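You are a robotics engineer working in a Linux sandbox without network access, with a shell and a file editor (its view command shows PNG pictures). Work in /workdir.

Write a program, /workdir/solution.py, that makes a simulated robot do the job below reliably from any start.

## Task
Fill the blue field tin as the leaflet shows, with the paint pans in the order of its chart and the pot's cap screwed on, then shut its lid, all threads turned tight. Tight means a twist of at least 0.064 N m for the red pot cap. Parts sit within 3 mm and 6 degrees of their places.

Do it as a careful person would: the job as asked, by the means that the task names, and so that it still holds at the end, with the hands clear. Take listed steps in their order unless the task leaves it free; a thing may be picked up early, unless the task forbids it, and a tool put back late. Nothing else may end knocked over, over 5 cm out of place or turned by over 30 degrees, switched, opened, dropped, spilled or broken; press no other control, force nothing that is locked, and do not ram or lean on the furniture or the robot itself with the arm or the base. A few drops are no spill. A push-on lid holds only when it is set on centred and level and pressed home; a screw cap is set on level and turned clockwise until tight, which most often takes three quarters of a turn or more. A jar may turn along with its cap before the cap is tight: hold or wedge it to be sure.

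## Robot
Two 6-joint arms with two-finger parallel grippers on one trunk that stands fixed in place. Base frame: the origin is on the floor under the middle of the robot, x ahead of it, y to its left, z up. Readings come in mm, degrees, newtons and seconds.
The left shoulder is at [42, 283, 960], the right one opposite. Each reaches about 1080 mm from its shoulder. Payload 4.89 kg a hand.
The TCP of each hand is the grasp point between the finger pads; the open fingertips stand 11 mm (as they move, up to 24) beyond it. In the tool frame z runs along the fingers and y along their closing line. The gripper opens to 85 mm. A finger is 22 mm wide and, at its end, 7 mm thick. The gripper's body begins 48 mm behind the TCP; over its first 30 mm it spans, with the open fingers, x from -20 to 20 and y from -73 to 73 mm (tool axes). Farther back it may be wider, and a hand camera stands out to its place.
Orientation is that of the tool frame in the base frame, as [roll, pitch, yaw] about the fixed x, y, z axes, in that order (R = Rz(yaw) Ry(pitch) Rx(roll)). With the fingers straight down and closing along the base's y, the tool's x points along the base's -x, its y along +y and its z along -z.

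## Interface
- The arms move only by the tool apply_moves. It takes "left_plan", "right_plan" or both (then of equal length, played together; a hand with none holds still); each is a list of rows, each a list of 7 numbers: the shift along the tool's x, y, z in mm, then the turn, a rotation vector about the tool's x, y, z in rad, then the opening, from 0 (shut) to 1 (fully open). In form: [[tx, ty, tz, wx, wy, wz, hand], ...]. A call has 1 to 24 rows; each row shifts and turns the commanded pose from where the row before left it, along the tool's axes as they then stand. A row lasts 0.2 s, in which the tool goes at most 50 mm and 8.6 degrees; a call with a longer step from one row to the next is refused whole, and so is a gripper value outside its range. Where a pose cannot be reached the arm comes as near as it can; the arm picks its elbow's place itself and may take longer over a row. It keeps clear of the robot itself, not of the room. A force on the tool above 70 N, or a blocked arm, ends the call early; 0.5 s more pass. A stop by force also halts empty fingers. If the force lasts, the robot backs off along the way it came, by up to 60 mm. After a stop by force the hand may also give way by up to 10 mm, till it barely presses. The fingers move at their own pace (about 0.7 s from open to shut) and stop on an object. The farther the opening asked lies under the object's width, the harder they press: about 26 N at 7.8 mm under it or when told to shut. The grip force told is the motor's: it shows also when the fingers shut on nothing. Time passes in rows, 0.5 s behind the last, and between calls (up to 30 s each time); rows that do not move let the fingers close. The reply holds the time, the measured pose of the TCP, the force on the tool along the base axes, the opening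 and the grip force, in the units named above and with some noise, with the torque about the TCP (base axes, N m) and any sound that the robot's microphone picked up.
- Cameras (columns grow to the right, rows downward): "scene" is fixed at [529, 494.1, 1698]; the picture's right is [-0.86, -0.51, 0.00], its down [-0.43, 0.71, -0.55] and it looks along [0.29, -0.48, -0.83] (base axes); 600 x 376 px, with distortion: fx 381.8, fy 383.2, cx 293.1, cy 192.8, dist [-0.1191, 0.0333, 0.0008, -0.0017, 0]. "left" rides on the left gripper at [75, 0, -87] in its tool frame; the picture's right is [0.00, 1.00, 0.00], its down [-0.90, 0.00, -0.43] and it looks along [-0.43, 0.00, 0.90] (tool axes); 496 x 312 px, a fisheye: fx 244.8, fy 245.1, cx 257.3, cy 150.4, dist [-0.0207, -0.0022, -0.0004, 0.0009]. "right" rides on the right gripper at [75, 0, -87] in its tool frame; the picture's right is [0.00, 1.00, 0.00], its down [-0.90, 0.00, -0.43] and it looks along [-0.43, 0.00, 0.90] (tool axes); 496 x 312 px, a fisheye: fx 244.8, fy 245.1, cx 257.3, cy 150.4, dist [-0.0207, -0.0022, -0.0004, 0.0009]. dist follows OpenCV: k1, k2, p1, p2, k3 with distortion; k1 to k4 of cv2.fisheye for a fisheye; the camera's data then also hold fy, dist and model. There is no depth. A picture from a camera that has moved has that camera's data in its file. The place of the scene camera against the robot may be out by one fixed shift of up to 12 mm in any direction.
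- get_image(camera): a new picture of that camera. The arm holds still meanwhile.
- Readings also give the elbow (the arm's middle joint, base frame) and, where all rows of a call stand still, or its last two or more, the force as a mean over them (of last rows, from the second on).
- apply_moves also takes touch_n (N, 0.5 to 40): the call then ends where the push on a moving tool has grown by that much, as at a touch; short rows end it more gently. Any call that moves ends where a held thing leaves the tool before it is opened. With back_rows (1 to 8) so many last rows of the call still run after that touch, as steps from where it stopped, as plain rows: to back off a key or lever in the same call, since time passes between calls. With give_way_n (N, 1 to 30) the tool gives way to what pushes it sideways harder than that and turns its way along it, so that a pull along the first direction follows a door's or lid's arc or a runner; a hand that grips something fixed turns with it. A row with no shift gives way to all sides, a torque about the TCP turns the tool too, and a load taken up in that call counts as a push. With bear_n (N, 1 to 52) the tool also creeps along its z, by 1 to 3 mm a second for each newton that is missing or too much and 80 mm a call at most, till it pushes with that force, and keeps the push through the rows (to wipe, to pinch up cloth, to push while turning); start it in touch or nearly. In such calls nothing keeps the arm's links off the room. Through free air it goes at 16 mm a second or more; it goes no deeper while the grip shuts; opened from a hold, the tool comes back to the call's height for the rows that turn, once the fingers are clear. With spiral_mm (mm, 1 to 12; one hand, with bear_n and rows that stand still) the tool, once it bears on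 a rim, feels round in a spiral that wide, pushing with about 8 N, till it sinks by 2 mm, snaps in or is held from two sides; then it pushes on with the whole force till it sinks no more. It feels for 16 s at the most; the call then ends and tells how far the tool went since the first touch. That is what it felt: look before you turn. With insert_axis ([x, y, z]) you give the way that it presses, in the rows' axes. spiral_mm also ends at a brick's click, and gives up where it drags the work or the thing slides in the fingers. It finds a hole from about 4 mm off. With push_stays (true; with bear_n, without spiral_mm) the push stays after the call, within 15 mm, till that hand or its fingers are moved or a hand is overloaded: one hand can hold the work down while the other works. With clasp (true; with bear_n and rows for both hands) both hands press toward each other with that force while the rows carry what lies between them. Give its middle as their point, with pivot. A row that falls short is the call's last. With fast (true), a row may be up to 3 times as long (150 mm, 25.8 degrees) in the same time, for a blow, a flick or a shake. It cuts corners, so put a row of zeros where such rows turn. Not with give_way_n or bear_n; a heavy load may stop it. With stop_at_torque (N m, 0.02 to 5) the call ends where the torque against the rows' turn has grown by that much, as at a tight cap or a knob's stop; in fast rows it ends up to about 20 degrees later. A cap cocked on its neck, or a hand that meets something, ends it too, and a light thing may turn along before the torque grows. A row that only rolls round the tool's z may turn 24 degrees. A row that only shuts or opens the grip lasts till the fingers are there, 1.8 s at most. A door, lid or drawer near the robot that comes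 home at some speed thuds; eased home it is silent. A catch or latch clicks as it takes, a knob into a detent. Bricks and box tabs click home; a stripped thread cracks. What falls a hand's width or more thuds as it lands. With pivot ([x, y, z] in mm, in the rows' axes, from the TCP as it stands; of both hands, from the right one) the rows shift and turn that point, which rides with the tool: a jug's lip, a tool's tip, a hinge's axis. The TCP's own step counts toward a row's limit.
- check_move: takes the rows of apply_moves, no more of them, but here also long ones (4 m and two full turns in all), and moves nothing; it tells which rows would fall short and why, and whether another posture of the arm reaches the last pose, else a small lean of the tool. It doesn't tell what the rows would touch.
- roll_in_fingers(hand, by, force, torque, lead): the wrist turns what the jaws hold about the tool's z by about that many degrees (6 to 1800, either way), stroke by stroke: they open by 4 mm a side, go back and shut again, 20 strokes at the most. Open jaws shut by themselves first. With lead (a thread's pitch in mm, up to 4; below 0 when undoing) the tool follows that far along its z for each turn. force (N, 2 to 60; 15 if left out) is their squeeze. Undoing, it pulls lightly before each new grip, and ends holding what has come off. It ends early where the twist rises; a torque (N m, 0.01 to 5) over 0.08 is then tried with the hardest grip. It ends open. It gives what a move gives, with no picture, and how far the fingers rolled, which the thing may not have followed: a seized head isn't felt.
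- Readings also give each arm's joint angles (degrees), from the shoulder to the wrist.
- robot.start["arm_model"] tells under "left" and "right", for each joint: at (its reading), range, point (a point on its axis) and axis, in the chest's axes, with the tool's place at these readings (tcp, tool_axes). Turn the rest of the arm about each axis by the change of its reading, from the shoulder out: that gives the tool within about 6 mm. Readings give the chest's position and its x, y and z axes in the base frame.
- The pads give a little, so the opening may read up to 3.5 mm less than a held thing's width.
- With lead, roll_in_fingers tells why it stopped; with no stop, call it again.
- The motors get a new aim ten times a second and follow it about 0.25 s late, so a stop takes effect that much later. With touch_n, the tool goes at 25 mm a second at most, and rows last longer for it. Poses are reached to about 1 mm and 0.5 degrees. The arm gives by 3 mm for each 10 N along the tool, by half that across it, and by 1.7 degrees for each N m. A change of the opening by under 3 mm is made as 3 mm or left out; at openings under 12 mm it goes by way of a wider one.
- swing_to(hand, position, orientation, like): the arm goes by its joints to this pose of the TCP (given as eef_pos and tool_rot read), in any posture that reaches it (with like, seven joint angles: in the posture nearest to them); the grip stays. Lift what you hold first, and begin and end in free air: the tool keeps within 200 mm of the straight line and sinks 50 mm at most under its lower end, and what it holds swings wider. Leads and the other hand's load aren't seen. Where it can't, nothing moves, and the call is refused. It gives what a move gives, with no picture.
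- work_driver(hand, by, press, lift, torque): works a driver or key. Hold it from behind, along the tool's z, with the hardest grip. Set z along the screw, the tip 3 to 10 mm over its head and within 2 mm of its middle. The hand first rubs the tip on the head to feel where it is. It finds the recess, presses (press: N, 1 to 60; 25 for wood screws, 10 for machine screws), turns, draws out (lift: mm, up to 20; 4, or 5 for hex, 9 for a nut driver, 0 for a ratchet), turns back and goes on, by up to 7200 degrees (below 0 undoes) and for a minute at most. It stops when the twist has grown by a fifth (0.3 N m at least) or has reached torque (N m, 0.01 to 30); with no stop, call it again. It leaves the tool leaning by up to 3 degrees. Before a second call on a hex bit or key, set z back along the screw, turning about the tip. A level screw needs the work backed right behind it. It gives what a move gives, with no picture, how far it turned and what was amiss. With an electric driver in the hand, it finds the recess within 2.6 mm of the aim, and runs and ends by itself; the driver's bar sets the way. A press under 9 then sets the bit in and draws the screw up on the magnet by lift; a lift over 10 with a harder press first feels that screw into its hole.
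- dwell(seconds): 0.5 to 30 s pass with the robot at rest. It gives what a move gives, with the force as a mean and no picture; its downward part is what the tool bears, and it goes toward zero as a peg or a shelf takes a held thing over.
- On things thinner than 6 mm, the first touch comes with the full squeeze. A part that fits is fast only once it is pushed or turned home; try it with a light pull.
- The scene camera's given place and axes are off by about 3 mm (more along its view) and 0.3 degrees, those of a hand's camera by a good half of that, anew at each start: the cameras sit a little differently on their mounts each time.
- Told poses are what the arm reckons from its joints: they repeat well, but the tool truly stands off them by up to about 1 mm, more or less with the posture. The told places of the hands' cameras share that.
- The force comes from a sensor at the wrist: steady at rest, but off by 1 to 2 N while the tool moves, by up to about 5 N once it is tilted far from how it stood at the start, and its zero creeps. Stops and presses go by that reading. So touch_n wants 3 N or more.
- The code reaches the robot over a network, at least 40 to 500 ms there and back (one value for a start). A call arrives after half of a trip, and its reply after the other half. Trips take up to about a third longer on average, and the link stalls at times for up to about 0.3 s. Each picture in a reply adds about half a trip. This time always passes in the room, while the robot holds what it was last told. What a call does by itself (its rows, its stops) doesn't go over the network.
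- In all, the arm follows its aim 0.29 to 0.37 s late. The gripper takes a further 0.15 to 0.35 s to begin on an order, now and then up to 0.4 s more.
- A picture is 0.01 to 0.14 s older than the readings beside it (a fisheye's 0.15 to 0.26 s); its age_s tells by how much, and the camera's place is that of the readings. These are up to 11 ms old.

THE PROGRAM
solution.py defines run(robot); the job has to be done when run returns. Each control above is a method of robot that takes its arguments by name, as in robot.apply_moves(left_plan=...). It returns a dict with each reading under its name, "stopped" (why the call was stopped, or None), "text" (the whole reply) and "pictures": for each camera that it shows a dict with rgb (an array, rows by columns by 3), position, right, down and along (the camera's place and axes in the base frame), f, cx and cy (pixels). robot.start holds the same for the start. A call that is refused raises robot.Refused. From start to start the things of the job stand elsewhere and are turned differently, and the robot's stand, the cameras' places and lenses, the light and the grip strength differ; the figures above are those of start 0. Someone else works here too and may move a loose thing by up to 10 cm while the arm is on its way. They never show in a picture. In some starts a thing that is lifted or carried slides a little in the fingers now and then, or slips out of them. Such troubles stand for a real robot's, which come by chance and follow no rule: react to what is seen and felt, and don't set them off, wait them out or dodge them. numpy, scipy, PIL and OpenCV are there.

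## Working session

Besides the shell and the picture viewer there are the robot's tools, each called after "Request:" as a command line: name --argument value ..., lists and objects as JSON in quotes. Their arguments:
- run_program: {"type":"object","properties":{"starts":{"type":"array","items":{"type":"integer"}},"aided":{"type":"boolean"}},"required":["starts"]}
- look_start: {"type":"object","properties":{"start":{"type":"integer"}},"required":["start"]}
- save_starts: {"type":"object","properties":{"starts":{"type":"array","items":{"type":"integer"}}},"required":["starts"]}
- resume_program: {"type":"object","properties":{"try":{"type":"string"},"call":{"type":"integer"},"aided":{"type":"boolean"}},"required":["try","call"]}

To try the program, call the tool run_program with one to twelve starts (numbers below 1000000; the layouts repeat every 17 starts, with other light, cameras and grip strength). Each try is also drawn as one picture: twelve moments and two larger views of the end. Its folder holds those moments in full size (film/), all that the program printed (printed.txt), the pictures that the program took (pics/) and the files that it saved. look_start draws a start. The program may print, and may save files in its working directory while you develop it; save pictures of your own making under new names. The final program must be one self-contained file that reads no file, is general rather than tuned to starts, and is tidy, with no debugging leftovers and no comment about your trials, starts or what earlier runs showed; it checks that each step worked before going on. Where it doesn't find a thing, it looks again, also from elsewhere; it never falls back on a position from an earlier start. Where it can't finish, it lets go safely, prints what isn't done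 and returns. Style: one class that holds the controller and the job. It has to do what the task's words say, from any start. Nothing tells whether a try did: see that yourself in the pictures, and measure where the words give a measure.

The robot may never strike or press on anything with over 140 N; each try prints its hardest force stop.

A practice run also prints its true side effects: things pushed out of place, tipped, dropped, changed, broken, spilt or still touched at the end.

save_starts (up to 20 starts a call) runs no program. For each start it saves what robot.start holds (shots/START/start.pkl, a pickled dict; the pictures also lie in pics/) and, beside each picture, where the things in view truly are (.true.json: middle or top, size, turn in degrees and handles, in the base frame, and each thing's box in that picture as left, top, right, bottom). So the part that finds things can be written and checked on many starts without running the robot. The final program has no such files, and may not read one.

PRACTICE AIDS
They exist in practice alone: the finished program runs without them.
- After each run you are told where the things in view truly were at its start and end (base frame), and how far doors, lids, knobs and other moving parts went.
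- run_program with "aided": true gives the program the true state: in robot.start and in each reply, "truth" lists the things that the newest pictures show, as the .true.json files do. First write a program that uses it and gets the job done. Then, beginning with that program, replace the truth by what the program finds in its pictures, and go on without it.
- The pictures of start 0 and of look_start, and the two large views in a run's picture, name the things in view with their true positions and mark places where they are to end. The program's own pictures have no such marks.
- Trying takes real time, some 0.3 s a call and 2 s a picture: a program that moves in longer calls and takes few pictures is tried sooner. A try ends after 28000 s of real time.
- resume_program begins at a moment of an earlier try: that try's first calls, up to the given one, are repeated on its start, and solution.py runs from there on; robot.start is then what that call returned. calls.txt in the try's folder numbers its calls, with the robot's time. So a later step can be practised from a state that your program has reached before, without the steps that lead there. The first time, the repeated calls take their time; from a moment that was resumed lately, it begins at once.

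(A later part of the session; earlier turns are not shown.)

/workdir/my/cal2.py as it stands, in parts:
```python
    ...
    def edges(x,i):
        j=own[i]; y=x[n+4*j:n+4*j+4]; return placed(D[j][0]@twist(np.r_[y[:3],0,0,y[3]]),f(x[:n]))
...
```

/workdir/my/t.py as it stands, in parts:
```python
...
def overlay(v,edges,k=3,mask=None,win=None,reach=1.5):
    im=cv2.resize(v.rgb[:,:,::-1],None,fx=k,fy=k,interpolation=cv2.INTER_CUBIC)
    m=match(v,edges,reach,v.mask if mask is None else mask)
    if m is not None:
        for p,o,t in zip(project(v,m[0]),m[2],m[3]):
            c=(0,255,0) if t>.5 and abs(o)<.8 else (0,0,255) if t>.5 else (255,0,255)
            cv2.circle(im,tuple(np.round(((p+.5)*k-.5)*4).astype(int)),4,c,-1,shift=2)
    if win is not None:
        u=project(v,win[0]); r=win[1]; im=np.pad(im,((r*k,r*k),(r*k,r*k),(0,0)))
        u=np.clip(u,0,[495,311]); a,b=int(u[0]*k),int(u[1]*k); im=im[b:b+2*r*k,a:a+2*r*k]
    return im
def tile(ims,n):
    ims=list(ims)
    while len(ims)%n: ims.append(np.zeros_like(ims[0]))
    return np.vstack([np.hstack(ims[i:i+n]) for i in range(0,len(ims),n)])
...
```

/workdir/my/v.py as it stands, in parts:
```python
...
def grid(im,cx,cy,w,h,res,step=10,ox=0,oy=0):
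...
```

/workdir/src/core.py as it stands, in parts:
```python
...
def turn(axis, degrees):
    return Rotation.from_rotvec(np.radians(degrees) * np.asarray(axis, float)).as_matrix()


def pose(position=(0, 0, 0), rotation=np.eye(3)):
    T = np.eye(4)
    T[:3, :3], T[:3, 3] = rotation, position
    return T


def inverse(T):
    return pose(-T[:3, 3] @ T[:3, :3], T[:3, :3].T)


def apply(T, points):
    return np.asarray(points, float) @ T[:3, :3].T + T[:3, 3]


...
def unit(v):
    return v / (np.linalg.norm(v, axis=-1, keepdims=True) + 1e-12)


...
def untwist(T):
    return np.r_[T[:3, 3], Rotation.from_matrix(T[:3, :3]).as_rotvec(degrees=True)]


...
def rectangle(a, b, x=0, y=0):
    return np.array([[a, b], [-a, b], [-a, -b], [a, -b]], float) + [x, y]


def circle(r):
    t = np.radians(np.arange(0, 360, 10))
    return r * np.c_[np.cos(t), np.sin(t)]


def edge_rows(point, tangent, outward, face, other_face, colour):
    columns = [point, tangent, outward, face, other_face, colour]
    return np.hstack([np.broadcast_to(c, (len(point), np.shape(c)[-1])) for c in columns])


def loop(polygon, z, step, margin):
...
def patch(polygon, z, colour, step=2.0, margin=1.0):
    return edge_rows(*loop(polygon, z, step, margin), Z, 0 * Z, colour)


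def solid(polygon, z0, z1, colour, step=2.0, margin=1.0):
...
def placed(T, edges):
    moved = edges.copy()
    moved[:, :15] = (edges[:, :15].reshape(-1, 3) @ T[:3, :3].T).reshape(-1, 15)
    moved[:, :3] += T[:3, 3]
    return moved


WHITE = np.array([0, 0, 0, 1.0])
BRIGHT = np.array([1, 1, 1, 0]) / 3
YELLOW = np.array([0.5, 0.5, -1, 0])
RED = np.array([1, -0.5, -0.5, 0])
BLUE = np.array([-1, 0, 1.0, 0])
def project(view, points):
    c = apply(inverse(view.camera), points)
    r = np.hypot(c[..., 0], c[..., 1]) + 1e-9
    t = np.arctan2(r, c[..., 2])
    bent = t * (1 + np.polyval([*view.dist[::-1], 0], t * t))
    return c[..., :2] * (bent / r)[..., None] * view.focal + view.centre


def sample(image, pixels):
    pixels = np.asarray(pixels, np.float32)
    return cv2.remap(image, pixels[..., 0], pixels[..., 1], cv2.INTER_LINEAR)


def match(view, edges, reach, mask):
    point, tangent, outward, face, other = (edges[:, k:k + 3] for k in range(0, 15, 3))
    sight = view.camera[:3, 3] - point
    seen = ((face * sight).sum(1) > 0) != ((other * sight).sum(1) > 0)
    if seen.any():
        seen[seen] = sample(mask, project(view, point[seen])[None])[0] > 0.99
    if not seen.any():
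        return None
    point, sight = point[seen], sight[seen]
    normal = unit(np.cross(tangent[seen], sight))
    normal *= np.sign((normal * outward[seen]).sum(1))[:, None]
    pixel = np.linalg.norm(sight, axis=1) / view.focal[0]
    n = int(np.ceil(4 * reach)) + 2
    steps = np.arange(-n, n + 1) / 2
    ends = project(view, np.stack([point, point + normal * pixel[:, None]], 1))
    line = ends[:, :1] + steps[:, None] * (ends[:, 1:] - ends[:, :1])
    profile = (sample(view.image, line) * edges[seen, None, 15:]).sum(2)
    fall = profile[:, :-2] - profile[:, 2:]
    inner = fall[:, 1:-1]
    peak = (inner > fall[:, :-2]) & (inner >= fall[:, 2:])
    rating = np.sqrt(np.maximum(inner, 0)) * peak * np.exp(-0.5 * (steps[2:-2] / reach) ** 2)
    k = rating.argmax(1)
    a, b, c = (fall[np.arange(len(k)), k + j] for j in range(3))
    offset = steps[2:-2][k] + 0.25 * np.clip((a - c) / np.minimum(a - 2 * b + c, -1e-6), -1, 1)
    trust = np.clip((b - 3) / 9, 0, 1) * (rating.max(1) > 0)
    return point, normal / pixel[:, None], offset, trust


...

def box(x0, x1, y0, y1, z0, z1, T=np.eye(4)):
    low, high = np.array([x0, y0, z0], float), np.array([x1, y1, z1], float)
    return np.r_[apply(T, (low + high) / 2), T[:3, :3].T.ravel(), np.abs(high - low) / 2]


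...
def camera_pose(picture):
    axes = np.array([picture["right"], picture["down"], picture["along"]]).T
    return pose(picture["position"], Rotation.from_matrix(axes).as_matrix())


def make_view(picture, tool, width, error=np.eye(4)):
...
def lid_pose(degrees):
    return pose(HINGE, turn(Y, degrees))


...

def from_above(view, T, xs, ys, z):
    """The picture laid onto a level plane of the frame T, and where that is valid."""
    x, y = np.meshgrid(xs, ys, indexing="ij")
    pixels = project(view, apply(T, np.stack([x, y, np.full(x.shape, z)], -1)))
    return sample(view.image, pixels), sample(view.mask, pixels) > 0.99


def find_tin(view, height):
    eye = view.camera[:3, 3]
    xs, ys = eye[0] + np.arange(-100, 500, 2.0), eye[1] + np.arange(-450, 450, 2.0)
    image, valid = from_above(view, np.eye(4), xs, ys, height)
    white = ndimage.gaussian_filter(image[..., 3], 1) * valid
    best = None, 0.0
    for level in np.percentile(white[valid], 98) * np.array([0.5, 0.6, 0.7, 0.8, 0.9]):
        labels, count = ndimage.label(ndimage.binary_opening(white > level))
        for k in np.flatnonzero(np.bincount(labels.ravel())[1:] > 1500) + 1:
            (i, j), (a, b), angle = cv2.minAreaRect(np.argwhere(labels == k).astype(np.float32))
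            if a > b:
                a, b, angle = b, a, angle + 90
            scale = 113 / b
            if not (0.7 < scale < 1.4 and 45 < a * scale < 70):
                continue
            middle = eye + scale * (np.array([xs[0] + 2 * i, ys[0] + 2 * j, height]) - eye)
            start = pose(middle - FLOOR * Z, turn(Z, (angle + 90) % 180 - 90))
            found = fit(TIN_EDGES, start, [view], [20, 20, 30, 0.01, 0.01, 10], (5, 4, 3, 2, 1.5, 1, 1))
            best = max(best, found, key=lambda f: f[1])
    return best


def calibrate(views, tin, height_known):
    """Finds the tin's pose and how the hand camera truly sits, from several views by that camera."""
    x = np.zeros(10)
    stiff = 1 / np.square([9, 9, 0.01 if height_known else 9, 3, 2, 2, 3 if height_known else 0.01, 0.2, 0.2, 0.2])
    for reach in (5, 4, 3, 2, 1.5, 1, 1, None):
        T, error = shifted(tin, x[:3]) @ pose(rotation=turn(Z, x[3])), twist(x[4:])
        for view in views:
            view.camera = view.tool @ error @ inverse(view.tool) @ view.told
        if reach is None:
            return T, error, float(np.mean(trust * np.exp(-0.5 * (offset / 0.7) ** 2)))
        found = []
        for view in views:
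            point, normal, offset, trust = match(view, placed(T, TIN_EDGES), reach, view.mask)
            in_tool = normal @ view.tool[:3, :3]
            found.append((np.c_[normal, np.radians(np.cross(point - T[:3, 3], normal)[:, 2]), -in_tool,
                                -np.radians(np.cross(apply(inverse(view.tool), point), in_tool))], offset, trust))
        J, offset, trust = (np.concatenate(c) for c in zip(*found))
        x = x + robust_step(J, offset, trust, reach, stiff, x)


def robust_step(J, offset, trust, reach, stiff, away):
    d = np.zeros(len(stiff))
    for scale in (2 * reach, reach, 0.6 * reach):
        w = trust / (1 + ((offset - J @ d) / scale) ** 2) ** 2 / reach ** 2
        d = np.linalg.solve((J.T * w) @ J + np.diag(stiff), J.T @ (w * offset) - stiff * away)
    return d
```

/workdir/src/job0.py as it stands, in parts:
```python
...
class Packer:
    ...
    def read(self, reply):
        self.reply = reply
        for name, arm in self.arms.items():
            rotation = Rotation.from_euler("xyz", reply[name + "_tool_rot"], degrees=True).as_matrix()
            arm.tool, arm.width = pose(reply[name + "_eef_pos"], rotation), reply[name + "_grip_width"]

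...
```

View /workdir/my/a.png

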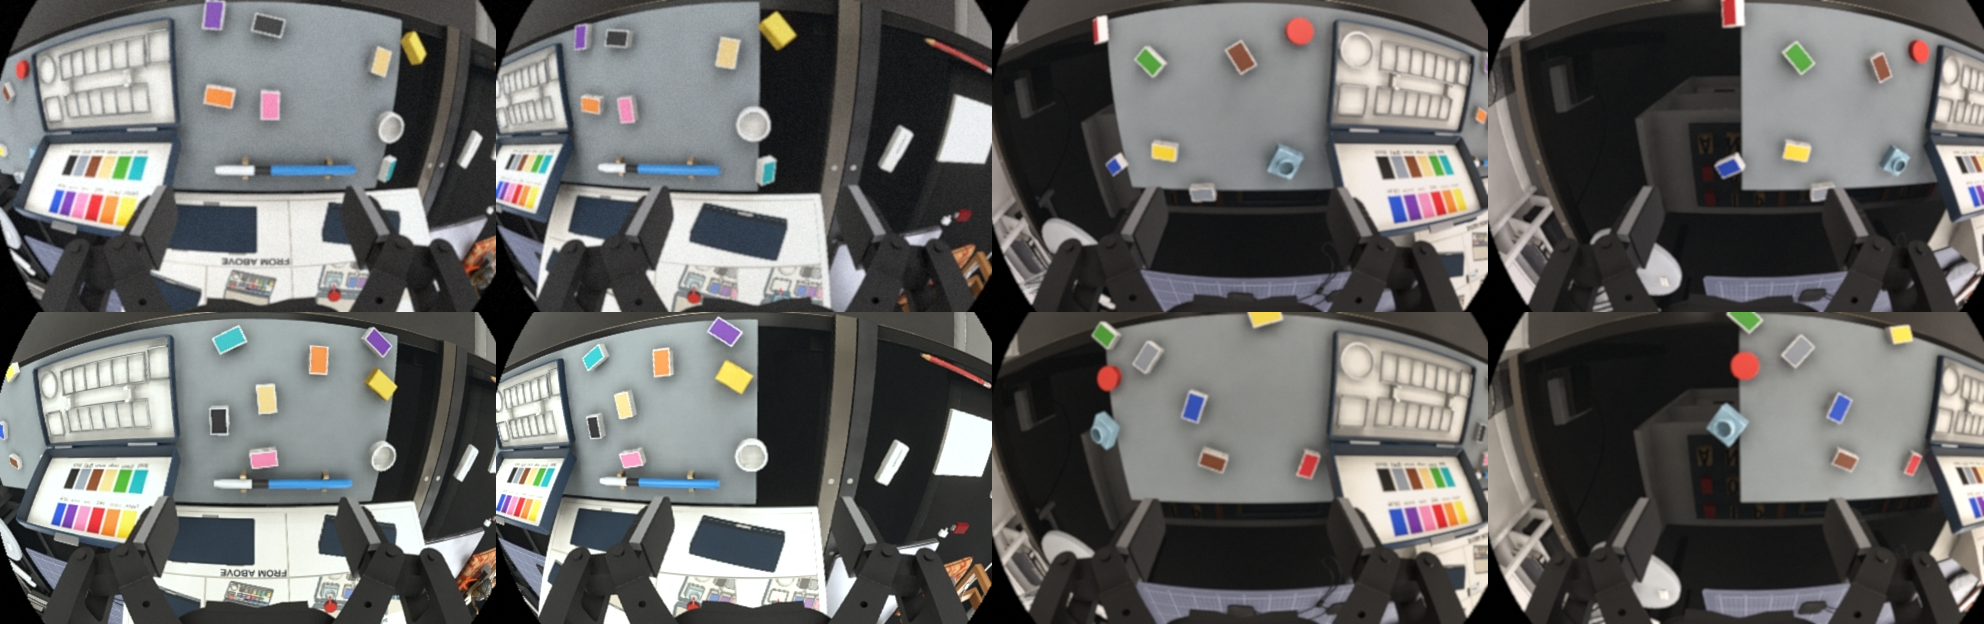

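```bash
cd /workdir; python - <<'E'
s=open('src/core.py').read()
a=s.index('def match('); b=s.index('def box(')
s=s[:a]+'''def hidden(points, eye, boxes, margin=1.0):
    """Tells for each point whether one of the boxes lies between it and the eye."""
    behind = np.zeros(points.shape[:-1], bool)
    for b in boxes:
        axes = b[3:12].reshape(3, 3).T
        start, way = (eye - b[:3]) @ axes, (points - eye) @ axes + 1e-9
        t0, t1 = (-b[12:] - margin - start) / way, (b[12:] + margin - start) / way
        behind |= np.minimum(t0, t1).max(-1) < np.minimum(np.maximum(t0, t1).min(-1), 1)
    return behind


def in_sight(view, points, blocks=()):
    pixels = project(view, points)
    return (sample(view.mask, np.atleast_3d(pixels.T).T).reshape(points.shape[:-1]) > 0.99) & ~hidden(
        points, view.camera[:3, 3], blocks)


def match(view, edges, reach, blocks=()):
    """Looks across each visible edge point for the expected colour step, about `reach` pixels to each side."""
    point, tangent, outward, face, other = (edges[:, k:k + 3] for k in range(0, 15, 3))
    sight = view.camera[:3, 3] - point
    seen = (((face * sight).sum(1) > 0) != ((other * sight).sum(1) > 0)) & in_sight(view, point, blocks)
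    if not seen.any():
        return np.zeros((0, 3)), np.zeros((0, 3)), np.zeros(0), np.zeros(0)
    point, sight = point[seen], sight[seen]
    normal = unit(np.cross(tangent[seen], sight))
    normal *= np.sign((normal * outward[seen]).sum(1))[:, None]
    pixel = np.linalg.norm(sight, axis=1) / view.focal[0]
    n = int(np.ceil(4 * reach)) + 2
    steps = np.arange(-n, n + 1) / 2
    ends = project(view, np.stack([point, point + normal * pixel[:, None]], 1))
    line = ends[:, :1] + steps[:, None] * (ends[:, 1:] - ends[:, :1])
    profile = (sample(view.image, line) * edges[seen, None, 15:]).sum(2)
    fall = profile[:, :-2] - profile[:, 2:]
    inner = fall[:, 1:-1]
    peak = (inner > fall[:, :-2]) & (inner >= fall[:, 2:])
    rating = np.sqrt(np.maximum(inner, 0)) * peak * np.exp(-0.5 * (steps[2:-2] / reach) ** 2)
    k = rating.argmax(1)
    a, b, c = (fall[np.arange(len(k)), k + j] for j in range(3))
    offset = steps[2:-2][k] + 0.25 * np.clip((a - c) / np.minimum(a - 2 * b + c, -1e-6), -1, 1)
    trust = np.clip((b - 2.5) / 6, 0, 1) * (rating.max(1) > 0)
    return point, normal / pixel[:, None], offset, trust


def fit(edges, start, views, spread, reaches=(4, 3, 2, 1.5, 1, 1), blocks=(), axes=None):
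    """Fits an edge model to pictures. `spread` tells how far each of the six coordinates may stray from `start`,
    along the given axes (the base's if none). The support is the share of the edges that is truly there."""
    frame = pose(start[:3, 3], np.eye(3) if axes is None else axes)
    T, local, stiff = frame, inverse(frame) @ start, 1 / np.square(spread)
    for reach in reaches:
        model = placed(T @ local, edges)
        point, normal, offset, trust = map(np.concatenate, zip(*(match(v, model, reach, blocks) for v in views)))
        if len(point) < 12:
            return SimpleNamespace(pose=start, support=0.0, evidence=-np.inf)
        point, normal = (point - T[:3, 3]) @ frame[:3, :3], normal @ frame[:3, :3]
        J = np.c_[normal, np.radians(np.cross(point, normal))]
        away = inverse(frame) @ T
        d = robust_step(J, offset, trust, reach, stiff, untwist(away))
        T = frame @ pose(away[:3, 3] + d[:3], turn(d[3:], 1) @ away[:3, :3])
    good = trust * np.exp(-0.5 * ((offset - J @ d) / 0.8) ** 2)
    return SimpleNamespace(pose=T @ local, support=good.mean(), evidence=(good - 0.45).sum())


'''+s[b:]
s=s.replace('''def from_above(view, T, xs, ys, z):
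    """The picture laid onto a level plane of the frame T, and where that is valid."""
    x, y = np.meshgrid(xs, ys, indexing="ij")
    pixels = project(view, apply(T, np.stack([x, y, np.full(x.shape, z)], -1)))
    return sample(view.image, pixels), sample(view.mask, pixels) > 0.99
''','''def grid(T, xs, ys, z):
    x, y = np.meshgrid(xs, ys, indexing="ij")
    return apply(T, np.stack([x, y, np.full(x.shape, z)], -1))


def seen_at(view, points, blocks=()):
    """The picture's colours at a grid of points, and which of the points are in sight."""
    return sample(view.image, project(view, points)), in_sight(view, points, blocks)
''').replace("from_above(view, np.eye(4), xs, ys, height)","seen_at(view, grid(np.eye(4), xs, ys, height))")
s=s.replace("    best = None, 0.0\n","    best = SimpleNamespace(pose=None, support=0.0)\n").replace("key=lambda f: f[1])","key=lambda f: f.support)").replace("reach, view.mask)","reach)")
s+='''

def lid_boxes(T):
    return [box(-124, -1, -116.5, 116.5, 19.5, 22.5, T), box(-124, -1, 113, 116.5, 0, 22.5, T),
            box(-124, -1, -116.5, -113, 0, 22.5, T), box(-127, -120, -116.5, 116.5, -4, 22.5, T),
            box(-4.5, 1.5, -116.5, 116.5, -1.5, 22.5, T)]


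def brush_edges():
    along_x = pose([0, 0, 5.5], turn(Y, 90))
    rows = []
    for z0, z1, colour in ((-20, 80, BLUE), (-76, -40, WHITE)):
        barrel = solid(circle(5.5), z0, z1, colour, 5, 0)
        rows.append(barrel[barrel[:, 5] > 0.5])
    for z, way, colour in ((-20, -1, BLUE), (-40, 1, WHITE)):
        point, tangent, out = loop(circle(5.5), z, 2, 0)
        rows.append(edge_rows(point, tangent, way * Z, out, 0 * Z, colour))
    return placed(along_x, np.vstack(rows))


def kind(size, turns, *edges, height=None):
    return SimpleNamespace(size=np.array(size, float), turns=turns, edges=np.vstack(edges), wall=height or size[2])


KINDS = {
    "pan": kind((30, 19, 13), 2, patch(rectangle(13.75, 8.25), 12.5, -WHITE), solid(rectangle(15.1, 9.6), 0.8, 13, WHITE)),
    "sponge": kind((32, 22, 16), 2, solid(rectangle(16.1, 11.1), 0.8, 15.3, YELLOW, 2, 2)),
    "dish": kind((36, 36, 14), 0, solid(circle(18.1), 0.8, 14, WHITE), patch(circle(15.3), 14, -WHITE)),
    "pot": kind((32, 32, 24), 4, solid(rectangle(16.1, 16.1), 0.6, 15.6, BLUE, 2, 2), patch(circle(8.75), 24, -BRIGHT), height=16),
    "cap": kind((28, 28, 12), 0, solid(circle(14), 0.3, 11.7, RED)),
    "brush": kind((170, 11, 11), 1, brush_edges()),
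}


def mat_colour(view, T, half, blocks):
    image, valid = seen_at(view, grid(T, np.linspace(-half[0], half[0], 30), np.linspace(-half[1], half[1], 90), 0), blocks)
    return np.median(image[valid], axis=0)[:3] if valid.sum() > 40 else None


def tint(ratio):
    return np.linalg.norm(ratio - ratio.mean(-1, keepdims=True), axis=-1)


def find_mat(views, tin, blocks):
    xs, ys = np.arange(-250, 350, 2.0), np.arange(-600, 600, 2.0)
    points = grid(tin, xs, ys, 0)
    votes = np.zeros(points.shape[:2])
    for view in views:
        image, valid = seen_at(view, points, blocks)
        ratio = cv2.blur(image[..., :3], (3, 3)) / view.mat
        like = (tint(ratio) < 0.09) & (np.abs(ratio.mean(2) - 1) < 0.33)
        votes += valid * (like - 0.5) / np.square(points - view.camera[:3, 3]).sum(2) ** 2
    labels, _ = ndimage.label(ndimage.binary_opening(votes > 0, np.ones((9, 9))))
    beside = np.unique(labels[np.abs(xs) < 50][:, np.abs(ys) < 200])
    cells = np.argwhere(np.isin(labels, beside[beside > 0]))
    (i, j), (a, b), angle = cv2.minAreaRect(cells.astype(np.float32))
    if a > b:
        a, b, angle = b, a, angle + 90
    return tin @ pose([xs[0] + 2 * i, ys[0] + 2 * j, 0], turn(Z, (angle + 90) % 180 - 90)), np.array([a + 1, b + 1])


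def blobs(view, points, valid):
    """Where something stands out from the mat and from the dark table: brighter, or coloured."""
    ratio = sample(view.image, project(view, points))[..., :3] / view.mat
    light = ratio.mean(2)
    bright = (light > 1.02) & (cv2.morphologyEx(light, cv2.MORPH_TOPHAT, np.ones((41, 41))) > 0.16)
    coloured = (tint(ratio) > 0.13) & (ratio.max(2) > 0.55)
    found = ndimage.binary_fill_holes(ndimage.binary_closing((bright | coloured) & valid, np.ones((3, 3))))
    return ndimage.binary_opening(found, np.ones((3, 3)))
'''
open('src/core.py','w').write(s)
E
python - <<'E'
s=open('/workdir/my/t.py').read()
s=s.replace("m=match(v,edges,reach,v.mask if mask is None else mask)","m=match(v,edges,reach,mask or ())").replace("if m is not None:","if len(m[0]):")
s+='''
def load(run):
    D=pickle.load(open(run+'/data.pkl','rb')); out=[]; T={}
    for l in D['log']:
        a=D['arms'][l['h']]; v=make_view(l['pic'],camera_pose(l['pic'])@inverse(a['mount']),l['w'],a['error']); v.h=l['h']; v.tag=l['tag']; v.truth=l['truth']; v.log=l; out.append(v)
        for t in l['truth'] or []: T[t['name']]=t
    for t in D['truth'] or []: T.setdefault(t['name'],t)
    return out,D['arms'],T
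'''
open('/workdir/my/t.py','w').write(s)
E
cat > my/d1.py <<'E'
import sys,glob,time; sys.path.insert(0,'my')
from t import *
ims=[]
for run in sorted(glob.glob('runs/013_*')):
    if '25' in run: continue
    vs,arms,T=load(run); tin=arms['left']['tin']
    blocks=[box(-64,64,-118,118,0,14,tin)]+lid_boxes(tin@lid_pose(118))
    for v in vs: v.mat=mat_colour(v,tin,(55,200),blocks)
    t=time.time(); M,half=find_mat(vs[:2],tin,blocks); a=untwist(inverse(tin)@M)[[0,1,5]],half
    M,half=find_mat([v for v in vs if v.tag=='survey'],tin,blocks); print(run,a,untwist(inverse(tin)@M)[[0,1,5]],half,round(time.time()-t,1))
    for v in [v for v in vs if v.tag=='survey'][1:3]:
        v.mat=mat_colour(v,M,half,blocks); sg=1 if v.h=='left' else -1
        P=grid(M,np.arange(140,-140,-1.25),sg*np.arange(100,500,1.25),8); im,valid=seen_at(v,P,blocks); f=blobs(v,P,valid)
        im=im[...,2::-1].astype(np.uint8).copy(); im[~valid]//=3; im[f&~ndimage.binary_erosion(f)]=(0,255,0); ims.append(im)
cv2.imwrite('my/a.png',cv2.resize(tile(ims,4),None,fx=1.4,fy=1.4))
E
python my/d1.py
```

```text
runs/013_start17 (array([40.,  3.,  0.]), array([113., 374.])) [38.61  2.8   0.24] [113.13 369.91] 1.3
runs/013_start20 (array([40.,  3.,  0.]), array([113., 374.])) [39.3  14.92  0.34] [113.79 384.59] 1.2
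runs/013_start21 (array([43., 14.,  0.]), array([120., 393.])) [40. -1.  0.] [113. 372.] 1.2
runs/013_start23 (array([54.91,  3.16, -0.18]), array([129.04, 384.21])) [39.08  1.    0.2 ] [113.32 370.37] 1.1
runs/013_start24 (array([40.,  0.,  0.]), array([113., 373.])) [38. -0.  0.] [113. 369.] 1.1
runs/013_start27 (array([42.,  0.,  0.]), array([115., 371.])) [40.04 -1.3   0.41] [114.09 370.49] 1.1
runs/013_start32 (array([44.11,  3.84, -0.2 ]), array([118.4 , 378.92])) [38. -2.  0.] [113. 371.] 1.1
runs/013_start33 (array([49.,  5.,  0.]), array([124., 376.])) [47.94  2.73  0.2 ] [122.18 370.08] 1.3
```

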